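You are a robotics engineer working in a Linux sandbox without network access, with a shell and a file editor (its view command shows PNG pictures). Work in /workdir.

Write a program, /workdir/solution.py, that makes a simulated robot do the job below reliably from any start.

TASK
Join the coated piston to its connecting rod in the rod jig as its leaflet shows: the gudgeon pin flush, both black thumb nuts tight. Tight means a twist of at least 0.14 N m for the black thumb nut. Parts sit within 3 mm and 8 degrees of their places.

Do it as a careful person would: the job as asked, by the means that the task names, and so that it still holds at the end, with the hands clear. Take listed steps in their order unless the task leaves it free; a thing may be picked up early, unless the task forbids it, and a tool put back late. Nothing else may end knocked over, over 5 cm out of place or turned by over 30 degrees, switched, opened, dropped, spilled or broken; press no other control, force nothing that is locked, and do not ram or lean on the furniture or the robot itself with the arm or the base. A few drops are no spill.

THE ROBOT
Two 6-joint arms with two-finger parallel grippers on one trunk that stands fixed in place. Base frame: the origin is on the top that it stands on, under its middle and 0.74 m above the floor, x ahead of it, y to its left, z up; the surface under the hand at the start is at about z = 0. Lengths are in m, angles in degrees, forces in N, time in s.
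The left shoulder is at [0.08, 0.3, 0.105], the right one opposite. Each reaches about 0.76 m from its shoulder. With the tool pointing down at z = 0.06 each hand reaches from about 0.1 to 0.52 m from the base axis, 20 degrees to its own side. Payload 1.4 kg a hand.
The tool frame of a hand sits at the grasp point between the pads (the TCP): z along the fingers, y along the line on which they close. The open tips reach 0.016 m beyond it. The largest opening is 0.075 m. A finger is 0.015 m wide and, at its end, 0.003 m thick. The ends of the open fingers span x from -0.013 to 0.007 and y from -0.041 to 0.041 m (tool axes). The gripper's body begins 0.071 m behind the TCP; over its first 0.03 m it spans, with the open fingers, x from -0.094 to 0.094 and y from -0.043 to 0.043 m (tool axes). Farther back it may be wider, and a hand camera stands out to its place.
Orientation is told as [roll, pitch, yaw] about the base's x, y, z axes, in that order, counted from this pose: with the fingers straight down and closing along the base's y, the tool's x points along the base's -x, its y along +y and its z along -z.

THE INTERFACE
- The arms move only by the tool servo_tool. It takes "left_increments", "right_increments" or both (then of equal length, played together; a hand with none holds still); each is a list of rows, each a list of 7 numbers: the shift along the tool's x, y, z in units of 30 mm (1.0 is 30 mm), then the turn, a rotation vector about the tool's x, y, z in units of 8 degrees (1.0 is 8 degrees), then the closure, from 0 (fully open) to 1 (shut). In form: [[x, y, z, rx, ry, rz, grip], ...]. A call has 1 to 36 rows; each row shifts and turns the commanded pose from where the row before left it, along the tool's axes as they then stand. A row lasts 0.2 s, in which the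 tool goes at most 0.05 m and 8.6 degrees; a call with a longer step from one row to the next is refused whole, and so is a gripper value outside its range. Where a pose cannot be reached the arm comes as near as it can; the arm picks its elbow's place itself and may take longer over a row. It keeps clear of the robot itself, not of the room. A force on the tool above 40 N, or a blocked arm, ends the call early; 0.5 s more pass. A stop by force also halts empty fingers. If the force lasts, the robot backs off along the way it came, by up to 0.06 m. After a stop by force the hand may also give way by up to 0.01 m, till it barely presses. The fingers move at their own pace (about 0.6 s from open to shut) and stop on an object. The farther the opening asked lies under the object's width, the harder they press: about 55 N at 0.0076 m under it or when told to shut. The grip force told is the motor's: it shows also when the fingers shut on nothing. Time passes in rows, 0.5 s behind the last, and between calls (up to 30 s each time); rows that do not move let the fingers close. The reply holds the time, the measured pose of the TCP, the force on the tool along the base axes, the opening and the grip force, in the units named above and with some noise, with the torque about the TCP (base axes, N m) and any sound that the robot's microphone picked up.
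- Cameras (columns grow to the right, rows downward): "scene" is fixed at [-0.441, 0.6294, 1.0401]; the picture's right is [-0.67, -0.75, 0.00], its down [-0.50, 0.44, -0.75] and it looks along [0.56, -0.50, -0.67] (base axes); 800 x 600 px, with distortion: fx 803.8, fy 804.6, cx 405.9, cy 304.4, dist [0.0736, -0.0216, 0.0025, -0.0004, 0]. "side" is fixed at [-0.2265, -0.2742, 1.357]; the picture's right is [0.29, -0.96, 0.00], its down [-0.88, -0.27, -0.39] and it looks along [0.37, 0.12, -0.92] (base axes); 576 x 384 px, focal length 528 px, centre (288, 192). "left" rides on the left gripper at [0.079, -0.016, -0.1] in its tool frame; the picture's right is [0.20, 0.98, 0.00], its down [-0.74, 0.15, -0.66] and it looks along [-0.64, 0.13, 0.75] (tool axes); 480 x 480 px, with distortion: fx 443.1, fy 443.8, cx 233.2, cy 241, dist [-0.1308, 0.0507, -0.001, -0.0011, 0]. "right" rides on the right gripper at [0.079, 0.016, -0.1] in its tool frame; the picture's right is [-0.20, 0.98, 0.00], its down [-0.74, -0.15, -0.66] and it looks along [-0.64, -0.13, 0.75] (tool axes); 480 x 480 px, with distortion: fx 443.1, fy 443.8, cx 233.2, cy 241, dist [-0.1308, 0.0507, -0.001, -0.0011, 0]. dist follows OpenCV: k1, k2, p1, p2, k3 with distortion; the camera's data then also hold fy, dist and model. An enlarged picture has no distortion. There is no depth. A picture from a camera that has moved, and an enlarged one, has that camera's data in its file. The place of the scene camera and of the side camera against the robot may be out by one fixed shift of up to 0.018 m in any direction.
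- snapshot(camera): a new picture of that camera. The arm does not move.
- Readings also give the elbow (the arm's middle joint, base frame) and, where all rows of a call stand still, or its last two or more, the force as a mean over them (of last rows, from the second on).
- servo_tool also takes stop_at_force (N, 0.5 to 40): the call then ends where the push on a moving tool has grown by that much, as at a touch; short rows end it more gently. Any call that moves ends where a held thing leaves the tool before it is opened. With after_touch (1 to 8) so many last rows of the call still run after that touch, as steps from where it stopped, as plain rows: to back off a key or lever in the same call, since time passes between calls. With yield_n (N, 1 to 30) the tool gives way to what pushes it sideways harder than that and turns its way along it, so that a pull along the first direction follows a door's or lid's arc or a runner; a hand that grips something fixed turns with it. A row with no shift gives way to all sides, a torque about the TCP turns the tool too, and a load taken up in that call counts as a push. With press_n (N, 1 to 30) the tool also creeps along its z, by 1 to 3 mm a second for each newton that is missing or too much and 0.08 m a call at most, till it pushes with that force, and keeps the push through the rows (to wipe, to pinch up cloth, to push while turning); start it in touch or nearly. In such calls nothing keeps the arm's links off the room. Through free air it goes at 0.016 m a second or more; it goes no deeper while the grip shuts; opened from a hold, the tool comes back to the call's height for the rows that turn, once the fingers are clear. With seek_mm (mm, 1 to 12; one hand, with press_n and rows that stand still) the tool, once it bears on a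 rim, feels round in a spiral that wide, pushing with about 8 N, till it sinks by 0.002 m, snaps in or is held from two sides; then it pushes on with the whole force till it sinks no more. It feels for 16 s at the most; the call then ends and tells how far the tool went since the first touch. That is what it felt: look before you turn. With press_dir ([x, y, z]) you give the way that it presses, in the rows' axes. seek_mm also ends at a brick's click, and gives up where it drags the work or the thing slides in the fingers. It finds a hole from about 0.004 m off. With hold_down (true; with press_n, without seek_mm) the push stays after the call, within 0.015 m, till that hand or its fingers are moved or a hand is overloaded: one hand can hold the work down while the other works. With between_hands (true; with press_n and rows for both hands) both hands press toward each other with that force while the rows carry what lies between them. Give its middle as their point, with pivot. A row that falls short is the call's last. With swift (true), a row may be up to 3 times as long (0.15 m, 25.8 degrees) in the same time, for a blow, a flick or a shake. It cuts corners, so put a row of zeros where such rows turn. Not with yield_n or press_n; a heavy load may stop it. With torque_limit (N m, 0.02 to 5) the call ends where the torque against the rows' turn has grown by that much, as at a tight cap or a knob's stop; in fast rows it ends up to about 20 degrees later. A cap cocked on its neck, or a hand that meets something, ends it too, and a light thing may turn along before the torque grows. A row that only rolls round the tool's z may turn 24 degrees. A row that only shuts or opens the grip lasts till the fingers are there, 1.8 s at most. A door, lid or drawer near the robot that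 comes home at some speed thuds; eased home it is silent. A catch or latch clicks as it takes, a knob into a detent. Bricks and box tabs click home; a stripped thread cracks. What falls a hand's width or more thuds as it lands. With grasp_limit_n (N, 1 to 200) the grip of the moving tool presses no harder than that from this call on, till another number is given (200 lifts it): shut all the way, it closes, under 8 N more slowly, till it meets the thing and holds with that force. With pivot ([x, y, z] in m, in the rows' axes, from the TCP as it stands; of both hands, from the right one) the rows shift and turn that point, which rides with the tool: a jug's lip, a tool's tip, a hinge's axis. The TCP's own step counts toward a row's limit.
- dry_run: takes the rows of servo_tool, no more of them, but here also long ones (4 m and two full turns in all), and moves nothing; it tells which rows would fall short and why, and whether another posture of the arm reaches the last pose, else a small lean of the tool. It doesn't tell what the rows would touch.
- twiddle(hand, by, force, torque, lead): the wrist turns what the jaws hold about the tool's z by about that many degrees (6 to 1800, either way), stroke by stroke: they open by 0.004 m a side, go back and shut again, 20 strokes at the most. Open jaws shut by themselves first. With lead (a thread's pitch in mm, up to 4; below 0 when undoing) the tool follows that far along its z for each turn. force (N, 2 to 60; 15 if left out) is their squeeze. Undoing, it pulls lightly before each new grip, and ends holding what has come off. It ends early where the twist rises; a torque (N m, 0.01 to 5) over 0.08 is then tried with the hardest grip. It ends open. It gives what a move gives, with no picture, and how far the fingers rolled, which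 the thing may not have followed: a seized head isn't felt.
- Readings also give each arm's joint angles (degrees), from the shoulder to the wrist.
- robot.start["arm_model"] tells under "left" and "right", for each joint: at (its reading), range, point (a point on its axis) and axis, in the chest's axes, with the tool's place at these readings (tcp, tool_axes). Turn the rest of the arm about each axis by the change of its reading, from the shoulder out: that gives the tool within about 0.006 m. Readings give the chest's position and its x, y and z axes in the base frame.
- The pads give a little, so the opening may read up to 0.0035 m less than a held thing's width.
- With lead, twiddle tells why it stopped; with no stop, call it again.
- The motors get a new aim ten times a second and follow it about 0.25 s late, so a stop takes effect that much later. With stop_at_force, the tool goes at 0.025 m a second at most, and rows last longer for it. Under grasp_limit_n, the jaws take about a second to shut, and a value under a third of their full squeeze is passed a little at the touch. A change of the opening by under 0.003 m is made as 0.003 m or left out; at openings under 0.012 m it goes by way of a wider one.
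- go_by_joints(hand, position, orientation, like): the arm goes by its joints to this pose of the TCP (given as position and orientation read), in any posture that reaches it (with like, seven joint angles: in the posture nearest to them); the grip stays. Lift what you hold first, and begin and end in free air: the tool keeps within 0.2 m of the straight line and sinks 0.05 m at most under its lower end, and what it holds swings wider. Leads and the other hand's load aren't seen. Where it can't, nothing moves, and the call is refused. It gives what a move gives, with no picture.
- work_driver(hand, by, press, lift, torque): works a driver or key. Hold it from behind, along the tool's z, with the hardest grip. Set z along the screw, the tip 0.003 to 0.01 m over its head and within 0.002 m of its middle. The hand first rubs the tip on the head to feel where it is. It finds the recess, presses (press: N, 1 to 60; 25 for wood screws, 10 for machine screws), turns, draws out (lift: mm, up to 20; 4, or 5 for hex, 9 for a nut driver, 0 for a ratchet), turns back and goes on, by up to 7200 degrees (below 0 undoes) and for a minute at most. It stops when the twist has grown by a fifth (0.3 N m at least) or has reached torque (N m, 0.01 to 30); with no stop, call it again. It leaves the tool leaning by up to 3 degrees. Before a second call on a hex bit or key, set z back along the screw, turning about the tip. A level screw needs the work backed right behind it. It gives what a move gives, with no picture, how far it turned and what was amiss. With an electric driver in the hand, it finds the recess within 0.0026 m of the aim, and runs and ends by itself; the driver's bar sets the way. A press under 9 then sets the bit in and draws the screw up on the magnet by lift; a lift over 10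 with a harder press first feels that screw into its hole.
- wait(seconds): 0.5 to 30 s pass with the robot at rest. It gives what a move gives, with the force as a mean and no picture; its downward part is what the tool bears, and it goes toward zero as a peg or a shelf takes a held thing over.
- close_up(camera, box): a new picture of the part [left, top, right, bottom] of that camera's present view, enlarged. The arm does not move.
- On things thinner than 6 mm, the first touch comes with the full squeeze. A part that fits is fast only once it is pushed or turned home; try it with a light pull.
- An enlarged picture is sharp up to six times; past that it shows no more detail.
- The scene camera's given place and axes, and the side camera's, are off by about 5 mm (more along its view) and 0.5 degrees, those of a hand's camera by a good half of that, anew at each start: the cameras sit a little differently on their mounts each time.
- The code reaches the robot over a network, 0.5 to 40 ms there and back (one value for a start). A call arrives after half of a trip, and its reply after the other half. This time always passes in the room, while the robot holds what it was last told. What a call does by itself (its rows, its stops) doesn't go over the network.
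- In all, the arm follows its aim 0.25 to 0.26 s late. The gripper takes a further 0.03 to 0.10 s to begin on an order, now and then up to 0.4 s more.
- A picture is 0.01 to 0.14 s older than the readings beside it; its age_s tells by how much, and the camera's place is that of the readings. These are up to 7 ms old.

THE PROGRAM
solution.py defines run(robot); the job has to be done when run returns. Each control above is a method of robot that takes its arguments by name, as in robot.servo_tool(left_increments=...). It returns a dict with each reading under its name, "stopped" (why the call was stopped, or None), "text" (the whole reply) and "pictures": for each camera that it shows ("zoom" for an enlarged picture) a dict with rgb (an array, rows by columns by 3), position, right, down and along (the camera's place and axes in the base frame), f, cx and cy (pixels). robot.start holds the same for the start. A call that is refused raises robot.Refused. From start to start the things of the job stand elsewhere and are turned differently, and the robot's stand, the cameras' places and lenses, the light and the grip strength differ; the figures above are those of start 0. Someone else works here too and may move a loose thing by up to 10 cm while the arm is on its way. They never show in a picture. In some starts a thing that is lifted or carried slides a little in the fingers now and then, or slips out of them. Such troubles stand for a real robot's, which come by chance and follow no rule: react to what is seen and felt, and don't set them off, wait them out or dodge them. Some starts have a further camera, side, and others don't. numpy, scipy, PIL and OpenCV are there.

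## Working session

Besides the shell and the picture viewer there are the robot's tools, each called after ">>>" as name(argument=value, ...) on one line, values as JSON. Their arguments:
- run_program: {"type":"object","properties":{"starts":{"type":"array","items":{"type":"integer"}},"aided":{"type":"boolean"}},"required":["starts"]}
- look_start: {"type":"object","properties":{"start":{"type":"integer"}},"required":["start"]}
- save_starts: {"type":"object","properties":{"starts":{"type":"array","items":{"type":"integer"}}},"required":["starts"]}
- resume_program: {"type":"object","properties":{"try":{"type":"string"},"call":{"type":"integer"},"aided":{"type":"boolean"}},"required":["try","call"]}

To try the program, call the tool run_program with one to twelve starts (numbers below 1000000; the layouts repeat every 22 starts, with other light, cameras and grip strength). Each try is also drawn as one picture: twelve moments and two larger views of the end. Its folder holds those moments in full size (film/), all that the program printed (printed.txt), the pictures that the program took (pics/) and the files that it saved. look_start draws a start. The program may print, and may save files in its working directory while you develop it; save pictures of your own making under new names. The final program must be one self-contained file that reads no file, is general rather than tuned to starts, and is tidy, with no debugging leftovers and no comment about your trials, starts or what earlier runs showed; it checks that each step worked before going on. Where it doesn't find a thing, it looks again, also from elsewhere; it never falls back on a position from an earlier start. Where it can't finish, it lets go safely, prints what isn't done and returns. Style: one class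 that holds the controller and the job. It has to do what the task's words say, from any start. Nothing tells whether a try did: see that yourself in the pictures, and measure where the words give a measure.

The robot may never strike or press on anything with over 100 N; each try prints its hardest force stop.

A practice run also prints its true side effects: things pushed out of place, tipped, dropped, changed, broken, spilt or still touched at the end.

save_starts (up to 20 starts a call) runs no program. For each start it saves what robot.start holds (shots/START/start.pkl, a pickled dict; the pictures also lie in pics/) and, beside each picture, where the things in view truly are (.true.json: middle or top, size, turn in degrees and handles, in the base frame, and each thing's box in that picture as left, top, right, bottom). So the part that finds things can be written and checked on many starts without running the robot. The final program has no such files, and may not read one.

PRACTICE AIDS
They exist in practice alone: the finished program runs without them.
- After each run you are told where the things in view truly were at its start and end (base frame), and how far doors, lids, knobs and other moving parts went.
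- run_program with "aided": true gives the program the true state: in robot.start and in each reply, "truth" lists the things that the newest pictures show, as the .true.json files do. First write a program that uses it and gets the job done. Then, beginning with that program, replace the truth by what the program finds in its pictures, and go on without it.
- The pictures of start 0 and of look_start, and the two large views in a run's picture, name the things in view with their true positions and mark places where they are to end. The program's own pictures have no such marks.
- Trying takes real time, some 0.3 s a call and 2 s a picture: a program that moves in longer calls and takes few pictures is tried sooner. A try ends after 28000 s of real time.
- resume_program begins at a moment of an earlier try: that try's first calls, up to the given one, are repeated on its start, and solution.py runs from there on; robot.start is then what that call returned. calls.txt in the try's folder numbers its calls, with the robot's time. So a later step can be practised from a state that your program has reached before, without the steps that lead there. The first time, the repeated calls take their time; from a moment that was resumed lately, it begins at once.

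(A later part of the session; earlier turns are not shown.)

```bash
cd /workdir && for s in 3 4; do echo == $s; awk '/PICK rod rod/,/TROUBLE/' runs/025_start$s/log.txt | awk '{print} /TROUBLE/{exit}' | cut -c1-125 | grep -v "  grip" | awk -v s=$s 'NR==1 || /thread|through|watcher|SHOVE|TROUBLE|settle/ || (s==3 && / l \[/) || (s==4 && / r \[/)' | tail -42; done
```

```text
== 3
  settle True 2 4.1 -> [ 0.43 -0.26  0.52 |-0.27 -0.25  0.63] F [-0.1, -0.9, -1.1]
  #122 l [-0.20  0.21 26.37 | 0.25  0.19 -0.69]  jig 55/124 1.1 rod 70/492 0.1
  settle True 7 1.7 -> [ 0.00 -0.03  0.13 |-0.31 -0.57  0.37] F [0.8, -0.5, -2.2]
  #124 l [ 0.24  0.07 24.38 | 0.28  0.59 -0.38]  jig 56/143 0.9 rod 69/500 0.1
  settle False 6 3.6 -> [-0.83  0.39 -1.64 |-0.21 -0.52  0.59] F [-2.0, 1.3, -2.6]
  #126 l [ 0.72 -0.56 22.83 | 0.16  0.49 -0.73]  jig 63/164 0.8 rod 69/498 0.1
  settle True 6 2.3 -> [-0.23  0.21 -0.16 |-0.25 -0.49  0.57] F [0.7, 0.1, -2.0]
  #128 l [ 0.45 -0.23 24.70 | 0.24  0.51 -0.57]  jig 59/138 1.2 rod 69/498 0.0
  settle False 6 3.8 -> [-1.26  0.97 -1.93 | 0.00 -0.25  0.78] F [0.3, -1.5, -2.9]
  #130 l [ 0.98 -1.28 22.76 |-0.06  0.30 -0.84]  jig 63/167 0.6 rod 69/502 0.0
  settle True 4 2.5 -> [ 0.60  0.15  0.03 | 0.42 -0.41  0.52] F [0.4, -0.6, -3.7]
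  #132 l [-0.58 -0.51 24.80 |-0.49  0.42 -0.59]  jig 58/136 1.4 rod 68/499 0.1
  settle True 1 4.0 -> [ 0.32  0.01  0.66 | 0.06 -0.78  0.37] F [-1.7, 0.6, -2.8]
  #134 l [ 0.00  0.22 20.12 |-0.07  0.80 -0.17]  jig 67/225 1.0 rod 69/497 0.1
 through
 watcher True az -79 el 44 d 252
  #136 l [ 1.75  1.03 20.97 |-0.36  0.63  0.89]  jig 72/196 0.7 rod 71/501 0.4
  settle True 5 4.5 -> [ 0.25  0.11  0.67 | 0.57 -0.79  0.41] F [-0.8, 0.7, -1.7]
  #138 l [-0.62 -0.52 16.48 |-0.54  0.76 -0.37]  jig 72/311 0.6 rod 71/499 0.1
  settle True 1 2.5 -> [-0.37 -0.25 -1.10 | 0.19 -0.98 -0.02] F [0.0, -0.8, -4.0]
  #140 l [ 0.56  0.20 15.36 |-0.22  0.96  0.09]  jig 74/328 0.2 rod 71/500 0.1
 watcher True az -148 el 22 d 218
  #142 l [ 0.71  0.16 15.81 |-0.24  0.87 -0.01]  jig 72/322 0.2 rod 71/500 0.2
 thread jig 9.6
  settle False 8 4.1 -> [-0.13 -0.77 -2.42 | 0.77 -0.02  0.80] F [-0.2, 0.8, -2.1]
  #144 l [-0.02  0.42 14.34 |-0.92  0.00 -0.79]  jig 74/351 0.8 rod 71/496 0.1
  settle False 1 3.4 -> [-0.93  0.38 -3.14 | 0.86  0.29  0.51] F [0.3, 0.6, -2.7]
  #146 l [ 1.05 -0.46 14.36 |-0.83 -0.27 -0.49]  jig 73/354 0.1 rod 72/496 0.0
  settle False 8 3.6 -> [-0.19 -0.09 -0.31 | 0.17 -0.07  0.56] F [0.7, 1.3, -3.9]
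  #148 l [-0.20  0.05 11.10 |-0.08  0.08 -0.54]  jig 74/385 0.8 rod 72/487 0.1
  settle True 6 3.9 -> [-0.28  0.27 -0.51 |-0.19 -0.33  0.39] F [0.4, 0.9, -3.2]
  #150 l [ 0.37 -0.20  7.59 | 0.23  0.38 -0.32]  jig 75/408 0.5 rod 71/474 0.0
 through
  settle True 1 4.0 -> [-0.08  0.43 -0.69 |-0.39 -0.65  0.38] F [1.6, 0.2, -2.8]
  #152 l [ 0.28 -0.22  4.25 | 0.37  0.64 -0.28]  jig 74/428 0.6 rod 71/470 0.0
  settle False 8 3.3 -> [-0.06  0.27 -1.38 |-0.49 -0.41  0.63] F [1.5, -0.9, -1.5]
  #154 l [ 0.22 -0.25  2.42 | 0.52  0.36 -0.65]  jig 75/439 0.3 rod 71/472 0.0
  #156 l [ 1.01 -3.06  2.58 | 0.70  0.17  0.13]  jig 55/77 1.0 rod 75/239 3.7
 watcher True az -71 el 53 d 182
 watcher True az 113 el 51 d 200
  #158 l [ 0.15 -0.50  2.33 | 0.77  0.23 -0.23]  jig 66/637 3.3 cup 70/85 2.8 pis 59/395 0.9 rod 60/476 2.3
TROUBLE the rod does not sit right
== 4
PICK rod rod left 17.7 at [341.5   99.5    7.73] tilts [0, 90] tcp [ 0.  10.3 90. ] z [ 0. -1.  0.] x [ 0. -0. -1.] way [0. 0
  settle True 2 2.6 -> [ 0.23  0.59  0.75 |-0.21  0.06  0.36] F [0.8, 0.6, 0.3]
  settle False 1 9.3 -> [-1.52  2.57 -7.24 | 0.21  0.96  0.48] F [0.9, -1.5, 1.9]
  settle False 1 8.5 -> [-0.71  2.81 -7.75 | 0.45  0.75  0.58] F [-8.6, 1.5, 1.4]
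 watcher True az 176 el 25 d 268
  #99 r [-2.70  6.82 43.17 | 1.91  1.46 -0.57]  jig 63/402 2.9 pis 66/105 2.1 rod* 70/378 7.0
  settle True 7 7.4 -> [ 0.15 -0.35  0.09 |-0.63  0.29  0.22] F [0.7, -0.6, -1.5]
  #101 r [ 0.57  0.14 43.18 | 0.65 -0.29  0.11]  jig 63/399 0.1 pis 64/100 0.2 rod 63/344 1.6
  #103 r [ 2.47  0.27 31.72 | 0.29 -0.42  0.26]  jig 66/477 0.2 cup 56/24 4.6 pis 61/155 0.1 rod 60/308 1.3
  settle True 7 4.7 -> [-0.59  0.36 -0.12 |-0.39  0.14  0.67] F [-2.3, 0.7, -1.9]
  #105 r [ 0.56 -0.17 27.80 | 0.35 -0.19 -0.86]  jig 66/497 0.1 cup 60/27 3.9 pis 62/176 0.5 rod 60/273 0.9
 watcher True az -153 el 61 d 278
  #107 r [-1.54  0.56 26.76 | 0.42 -0.52 -1.10]  jig 62/588 2.1 cup 62/34 0.7 pis 54/253 3.1 rod* 52/460 3.3
 thread piston 23.2
  settle True 8 2.7 -> [ 0.10  0.30 -0.25 |-0.27 -0.35  0.41] F [0.9, -0.4, -2.5]
  #109 r [ 0.10  0.11 24.98 | 0.27  0.38 -0.48]  jig 62/609 0.2 cup 61/34 0.7 pis 59/230 0.9 rod* 53/454 3.8
  settle True 4 4.2 -> [-0.41 -0.30 -0.32 |-0.55 -0.81  0.42] F [-1.3, 0.0, -3.0]
  #111 r [-1.74 -0.85 23.57 | 0.44  1.16 -0.40]  jig 62/624 0.0 cup 62/35 1.2 pis 59/220 0.4 rod 50/454 1.3
  settle True 3 2.3 -> [-0.10  0.18 -0.38 |-0.58 -0.06  0.43] F [0.8, -1.5, -5.2]
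  #113 r [ 0.61  0.05 24.90 | 0.65  0.01 -0.41]  jig 64/592 0.2 cup 61/35 0.6 pis 58/247 0.6 rod 52/462 0.5
  settle False 6 4.2 -> [-0.27 -0.70  0.25 |-0.99 -0.48  0.52] F [-0.9, -2.0, -4.3]
  #115 r [ 0.13  0.42 20.59 | 1.00  0.45 -0.67]  jig 63/631 0.1 cup 63/37 0.3 pis 57/246 0.2 rod 52/449 0.1
 through
 watcher True az -44 el 23 d 201
  #117 r [ 1.24 -0.78 20.70 | 0.65  0.64 -0.15]  jig 68/592 5.5 cup 65/35 3.1 pis 65/231 1.9 rod 65/560 2.2
  settle True 3 4.3 -> [-0.21 -0.86 -1.10 |-0.38 -0.06 -0.08] F [0.9, -0.1, -5.0]
  #119 r [-0.09  0.62 17.92 | 0.05  0.19  0.32]  jig 69/584 0.0 cup 64/28 0.7 pis 64/240 1.4 rod 64/556 0.4
  settle True 5 3.9 -> [-0.38 -0.23  0.79 |-0.28 -0.30 -0.15] F [1.0, -1.8, -3.0]
  #121 r [ 0.34  0.18 13.40 | 0.16  0.22  0.09]  jig 69/627 0.2 cup 64/32 1.3 pis 62/238 0.1 rod 65/539 0.5
 watcher True az -140 el 26 d 227
TROUBLE the rod is not in the hand
```

```bash
cd /workdir; ls; wc -l src/*.py; cat build.sh
```

```text
__pycache__
build.sh
cal10.pkl
camu.py
dev0.py
dev1.py
dev2.py
dev3.py
dev4.py
dev5.py
dev6.py
dev_r.py
devlib.py
devtail.py
dv.py
e1.py
e2.py
e3.py
ed1.py
ed2.py
ed3.py
ed4.py
ed5.py
ed6.py
finger.pkl
jig.pkl
jigs.pkl
kin.py
mk.sh
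mont.py
new_hands.txt
off.py
parts.pkl
parts2.pkl
parts_p.py
pics
play.pkl
plot.py
prof
pulserows.pkl
runs
shots
showp.py
solution.py
src
src_ctx2
start0
sub.py
t1.py
t10.py
t11.py
t12.py
t13.py
t14.py
t15.py
t16.py
t17.py
t18.py
t19.py
t2.py
t20.py
t21.py
t22.py
t23.py
t24.py
t25.py
t26.py
t27.py
t28.py
t29.py
t3.py
t30.py
t31.py
t32.py
t33.py
t34.py
t35.py
t36.py
t37.py
t38.py
t39.py
t4.py
t40.py
t41.py
t42.py
t43.py
t5.py
t50.py
t51.py
t52.py
t53.py
t54.py
t55.py
t6.py
t7.py
t8.py
t9.py
view
which.txt
z13.pkl
   192 src/a_geom.py
   124 src/b_arm.py
    67 src/b_models.py
   196 src/b_things.py
   156 src/c_find.py
   209 src/c_vision.py
   282 src/f_move.py
   253 src/g_look.py
   109 src/h_parts.py
   465 src/i_hands.py
  2053 total
#!/bin/bash
# usage: build.sh [dev tail file]
cd /workdir
if [ -n "$1" ]; then T="devtail.py $1"; else T=src/z_run.py; fi
cat src/a_*.py src/b_arm.py src/b_models.py src/b_things.py src/c_vision.py src/c_find.py src/[d-y]_*.py $T > solution.py; python -c "import solution"
```

```bash
cd /workdir; cat src/b_things.py
```

```text
# ---------------------------------------------------------------- the things of the job

PLATE, CUP_FLOOR, BORE, ROD_LENGTH, CAP_BLOCK = 12.0, 2.1, 30.0, 75.0, 16.0
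STUD, STUD_LENGTH = 28.45, 29.8


def jig_mesh():
    solids = [block(-75, 75, -59.5, 59.5, 0, PLATE), tube(29.8, 34.3, PLATE, PLATE + 3, sides=48)]
    for a in (1, -1):
        solids.append(block(a * 38.2, a * 49.2, -13.4, 13.4, PLATE, PLATE + 94))
        for b in (1, -1):
            lip = [(8.6, 76.3), (13.4, 76.3), (13.4, 94.5), (10.85, 94.5), (8.6, 90.7)]
            solids += [prism([(b * y, PLATE + z) for y, z in lip], a * 33.4, a * 38.2, 'x'),
                       tube(2, 4.95, PLATE, PLATE + 1.8, at=(a * 63.3, b * 48.2, 0), sides=16)]
    return mesh(*solids)


def piston_mesh():
    profile = [(0, 0), (26, 0), (26, 18), (26, 21.4), (26, 39), (26, 44), (26, 46.9), (24.2, 46.9), (21.2, 41), (21.2, 8), (0, 8)]
    points, faces = lathe(profile, sides=48)
    flat = np.isin(np.arange(len(points)) % len(profile), (3, 4))
    points[flat, 1] = np.clip(points[flat, 1], -24 * MM, 24 * MM)
    solids = [(points, faces)] + [tube(25, 26.02, *groove, sides=48) for groove in ((6.6, 8), (11.6, 12.7), (16, 17.6))]
    for a in (1, -1):
        solids += [block(-12.85, 12.85, a * 8.45, a * 20, 8, 41.4), tube(0, 8.5, a * 8.4, a * 24.05, axis='y', at=(0, 0, BORE))]
    return mesh(*solids)


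def rod_mesh():
    solids = [tube(8.7, 11.8, -7.55, 7.55, axis='y'), prism([(-6, 10), (6, 10), (11.3, 54), (-11.3, 54)], -1, 1),
              tube(16.9, 23.4, -7.9, 7.9, axis='y', at=(0, 0, ROD_LENGTH), arc=(180, 360))]
    for a in (1, -1):
        solids += [prism([(a * 6.95, 9), (a * 12.3, 54), (a * 9.4, 54), (a * 4.2, 10)], -5.7, 5.7),
                   block(a * 18, a * 37.5, -7.3, 7.3, ROD_LENGTH - 22.2, ROD_LENGTH - 0.05),
                   tube(0, 2.4, ROD_LENGTH - 1, ROD_LENGTH + STUD_LENGTH, at=(a * STUD, 0, 0), sides=16)]
    return mesh(*solids)


def cap_mesh():
    solids = [tube(17.1, 22.7, -7.95, 7.95, axis='y', arc=(0, 180))]
    for a in (1, -1):
        solids += [block(a * 20.8, a * 37.5, -7.8, 7.8, 0.05, CAP_BLOCK),
                   tube(0, 3.1, 1, CAP_BLOCK + 0.05, at=(a * STUD, 0, 0), sides=16)]
    return mesh(*solids)


def flanged(inner, outer, rim, inside, outside):
    return [(inner, -outside), (rim, -outside), (rim, -inside), (outer, -inside),
            (outer, inside), (rim, inside), (rim, outside), (inner, outside)]


JIG = jig_mesh()
POSTS = mesh(block(33, 50, -14, 14, 0, 107), block(-50, -33, -14, 14, 0, 107))
SHAPES = dict(
    cup=mesh(lathe([(0, 0), (29.6, 0), (29.6, 13.7), (27.1, 13.7), (27.1, CUP_FLOOR), (0, CUP_FLOOR)], sides=48)),
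    piston=piston_mesh(),
    rod=rod_mesh(),
    pin=mesh(lathe([(4.6, -25), (6.85, -25), (8.05, -23.3), (8.05, 23.3), (6.85, 25), (4.6, 25)], axis='y'), gloss=2.5),
    shell=mesh(lathe(flanged(14, 16.75, 19.85, 8.5, 10.6), axis='y', arc=(180, 360))),
    spool=mesh(lathe(flanged(0, 13.8, 16.35, 11.35, 15.5), axis='y')),
    cap=cap_mesh(),
    nut=mesh(lathe([(2.9, 0), (5.1, 0), (5.1, 8.8), (10.1, 8.8), (10.1, 18.8), (9.25, 19.9), (2.9, 19.9)])))

UPRIGHT, OVERTURNED, ON_FACE = np.eye(4), turned(EY, 180), turned(EX, 90)
FLAT, LEANING = np.array([0.01, 0.01, 0.01, 0.03, 0.03, 0.2]), np.array([0.01, 0.01, 0.01, 0.2, 0.2, 0.2])

# The turns that leave a part the same.
TWO_WAYS = np.array([UPRIGHT, turned(EZ, 180)])
ROUND_Z = np.array([turned(EZ, angle) for angle in range(0, 360, 15)])
ROUND_Y = np.array([way @ turned(EY, angle) for way in TWO_WAYS for angle in range(0, 360, 10)])

# For each kind of part: its colour, its symmetry, the turns that it usually and rarely lies in, how flat it lies,
# its weight and the squeeze that it is held with (N), its play when in place, and where it can be held: a point (mm), the fingers' line and the width.
KINDS = dict(
    cup=Record(colour='red', alike=ROUND_Z, rests=[UPRIGHT], rare=[OVERTURNED], slack=FLAT, weight=0.1, squeeze=10,
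               play=spread((0.3, 0.3, 0.2), (0.15, 0.15, 1)),
               grips=[((0, 0, 12), EY, 59)]),
    piston=Record(colour='grey', alike=TWO_WAYS, rests=[UPRIGHT], rare=[], slack=FLAT, weight=1.2, squeeze=30,
                  play=spread((0.8, 0.8, 0.3), (0.2, 0.2, 3)),
               grips=[((0, 0, 43), (x, 1, 0), 52) for x in (-0.6, 0, 0.6)]),
    rod=Record(colour='grey', alike=TWO_WAYS, rests=[ON_FACE], rare=[], slack=FLAT, weight=2.1, squeeze=50,
               play=spread((0.7, 0.9, 0.4), (1, 0.6, 1.5)),
               grips=[((0, 0, z), EX, 23) for z in (30, 36, 42)] + [((0, 0, 93), EX, 62)]),
    pin=Record(colour='white', alike=ROUND_Y, rests=[UPRIGHT], rare=[ON_FACE], slack=LEANING, weight=0.5, squeeze=40,
               play=spread((0.8, 1.5, 0.4), (0.6, 1, 2)),
               grips=[((0, 18, 0), EX, 16)]),
    shell=Record(colour='copper', alike=TWO_WAYS, rests=[UPRIGHT, OVERTURNED], rare=[ON_FACE], slack=LEANING, weight=0.1, squeeze=14,
                 play=spread((0.6, 1.2, 0.5), (1.5, 3, 2)),
               grips=[((x, 0, z), EY, 21) for x, z in ((0, -18), (9, -15), (15.5, -7))]),
    spool=Record(colour='white', alike=ROUND_Y, rests=[UPRIGHT], rare=[ON_FACE], slack=LEANING, weight=0.3, squeeze=14,
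                 play=spread((0.6, 1.3, 0.5), (1.5, 1, 2)),
               grips=[((0, 0, 0), EY, 31)]),
    cap=Record(colour='grey', alike=TWO_WAYS, rests=[UPRIGHT], rare=[ON_FACE], slack=FLAT, weight=1.1, squeeze=35,
               play=spread((0.7, 1.2, 0.5), (1.5, 0.8, 1.5)),
               grips=[((x, 0, z), EY, 16) for x, z in ((0, 21), (28, 11))]),
    nut=Record(colour='black', alike=ROUND_Z, rests=[UPRIGHT], rare=[OVERTURNED, ON_FACE], slack=LEANING, weight=0.1, squeeze=20,
               play=spread((0.8, 1.2, 0.7), (1.5, 1.5, 1)),
               grips=[((0, 0, 14), EY, 20)]))
PARTS = ('cup', 'piston', 'rod', 'shell', 'shell', 'spool', 'cap', 'pin', 'nut', 'nut')


def gate(mate, contact, lead, millimetres, degrees):
    return Record(mate=mate, contact=contact * MM, lead=lead * MM, fit=spread(millimetres, degrees))


def step(name, kind, place, run, gates, drop=1, ways=(EZ,), back=BACK_OFF):
    return [Record(name=name, kind=kind, place=place, way=way, run=run * MM, drop=drop * MM, back=back,
                   gates=[Record(point=-each.lead * way @ place[:3, :3], **vars(each)) for each in gates]) for way in ways]


def above(height, aside=0):
    return frame((aside * MM, 0, height * MM))


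# The leaflet's steps, each with its ways. A part's place is given in the jig's axes. It comes in along a way (the run,
# mm) and is let go the drop (mm) short of its place. At a gate, so many mm short of its place, it meets a close fit with
# a mate: there a point that leads it by so many mm has to be lined up within so many mm and degrees, in the jig's axes.
SMALL_END = PLATE + CUP_FLOOR + BORE
BIG_END = SMALL_END + ROD_LENGTH
STUD_GATE = gate('rod', STUD_LENGTH - CAP_BLOCK, 0, (0.4, 0.4, 0.8), (2, 2, 6))
STEPS = [step('cup', 'cup', above(PLATE), 102, [gate('jig', 3, 0, (0.45, 0.45, 0.8), (0.8, 0.8, 6))], 0.5),
         step('piston', 'piston', above(PLATE + CUP_FLOOR), 100, [gate('cup', 11.6, 0, (0.5, 0.5, 0.8), 0.9)]),
         step('rod', 'rod', above(SMALL_END), 50,
              [gate('piston', 23.2, 11, (1.2, 0.4, 0.8), 1.1), gate('jig', 9.6, -53, (0.35, 0.8, 0.8), 0.8)]),
         step('gudgeon pin', 'pin', above(SMALL_END), 65, [gate('piston', 49, 25, (0.6, 1, 0.6), (0.9, 6, 0.9))], 20, (EY, -EY)),
         step('lower shell', 'shell', above(BIG_END), 56, [gate('rod', 10.4, 10, (1, 0.3, 0.8), (1, 1.5, 0.7))]),
         step('journal', 'spool', above(BIG_END), 52, [gate('lower shell', 8.4, 0, (1, 0.35, 0.8), (0.9, 6, 0.9))]),
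         step('upper shell', 'shell', above(BIG_END) @ OVERTURNED, 38, [gate('journal', 8.4, 0, (1, 0.35, 0.8), (1, 1.5, 0.9))], 4),
         step('cap', 'cap', above(BIG_END), 42, [gate('rod', STUD_LENGTH, 0, (0.35, 0.35, 0.8), (0.8, 0.6, 0.5))], 4),
         step('near nut', 'nut', above(BIG_END + CAP_BLOCK, -STUD), 20, [STUD_GATE], 14, back=6 * MM),
         step('far nut', 'nut', above(BIG_END + CAP_BLOCK, STUD), 20, [STUD_GATE], 14, back=6 * MM)]
PUSH_GATE = Record(mate='piston', point=np.zeros(3), fit=spread((1, 0.4, 1), 3))
FLUSH, PUSH_OPENING = 0.8 * MM, 11.5 * MM
SHOVE, HARDEST_SHOVE = 2, 10
ATTEMPTS = 6
HOVER, ENTERED = 1.5 * MM, 1.2 * MM
NUDGES = np.array([(0, 0, 0)] + [np.array(signs) * size for size in (1.5, 3)
                                 for signs in ((1, 1, 1), (-1, -1, -1), (1, -1, -1), (-1, 1, 1))])


def on_table(shape, turn, spot=(0, 0), height=0.0):
    """The pose of a shape that lies in some turn with its middle over a spot."""
    middle = carry(turn, shape.middle)
    return frame((spot[0] - middle[0], spot[1] - middle[1], height - carry(turn, shape.points)[:, 2].min())) @ turn


def pinch_width(shape, tool):
    """The opening at which the fingers meet a shape, with 2 mm to spare round them."""
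    x, y, z = carry(inverse(tool), cloud(shape, 2 * MM)).T
    depth, back, front = (np.array(FINGER)[::-1, :3] * MM).T
    inside = np.min([x - np.interp(z, depth, back), np.interp(z, depth, front) - x, depth[-1] - z], axis=0)
    return 2 * np.abs(y[inside > -2 * MM]).max() if z.min() > -0.055 else np.inf


@cache
def grasps(kind):
    """The ways to hold a kind of part: the tool's poses in its axes, the widths and how good each hold is."""
    found, tried = [], set()
    for (point, line, width), side in product(KINDS[kind].grips, (1, -1)):
        y = side * unit(np.array(line, float))
        level = frame(np.array(point) * MM, np.c_[np.cross(y, -EZ), y, -EZ])
        for tilt in range(0, 360, 5):
            centred = level @ turned(EY, tilt)
            alike = [tuple(each.ravel()) for each in (KINDS[kind].alike @ centred).round(4)]
            if alike[0] in tried:
                continue
            tried.update(alike)
            for bite, back in product((2, 3.5, 5, 7, 11), (0, 3)):
                tool = centred @ frame((back * MM, 0, (bite - FINGER[0][0]) * MM))
                pinch = pinch_width(SHAPES[kind], tool)
                if pinch < (width + 3) * MM:
                    found.append((tool, pinch, np.interp(bite, (2, 5, 11), (2, 6, 7)) + 0.05 * back * (bite - 4)))
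    return Record(**dict(zip(('tools', 'widths', 'merits'), map(np.array, zip(*found)))))


@cache
def pushes():
    """The ways in which the fingertips can stand against the pin's end, astride its hole, in the form of grasps."""
    tips, found = body_points(hand_bodies(np.eye(4), PUSH_OPENING)[:2], MM), []
    for slant, side in product(range(0, 75, 5), (90, -90)):
        tool = turned(EX, 90 + slant) @ turned(EZ, side)
        _, y, z = carry(tool, tips).T
        found.append((frame((0, 25 * MM - y.min(), -z[y < y.min() + 0.3 * MM].mean())) @ tool, PUSH_OPENING, 6 - slant / 30))
    return Record(**dict(zip(('tools', 'widths', 'merits'), map(np.array, zip(*found)))))


# What else stands on the bench: the leaflet and the tray, and in the jig's axes the trolley, the wall and other work.
LEAFLET = mesh(prism([(0, 0), (148, 260), (150, 260), (2, 0)], -208, 208))
TRAY_HEIGHT = 7
TRAY = mesh(block(-35.5, 35.5, -101.5, 101.5, 0, TRAY_HEIGHT))
FURNITURE = mesh(block(-400, 380, -600, -348, -20, 130), block(370, 380, -600, 750, 0, 600),
                 block(-130, 175, 345, 600, 0, 50), prism([(175, 0), (370, 0), (323, 260)], 350, 750))
LEAFLET_ZONE = mesh(prism([(175, 0), (370, 0), (323, 260)], -350, 350))
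WORK_AREA = mesh(block(-280, 230, -345, 335, 0, 45))
```

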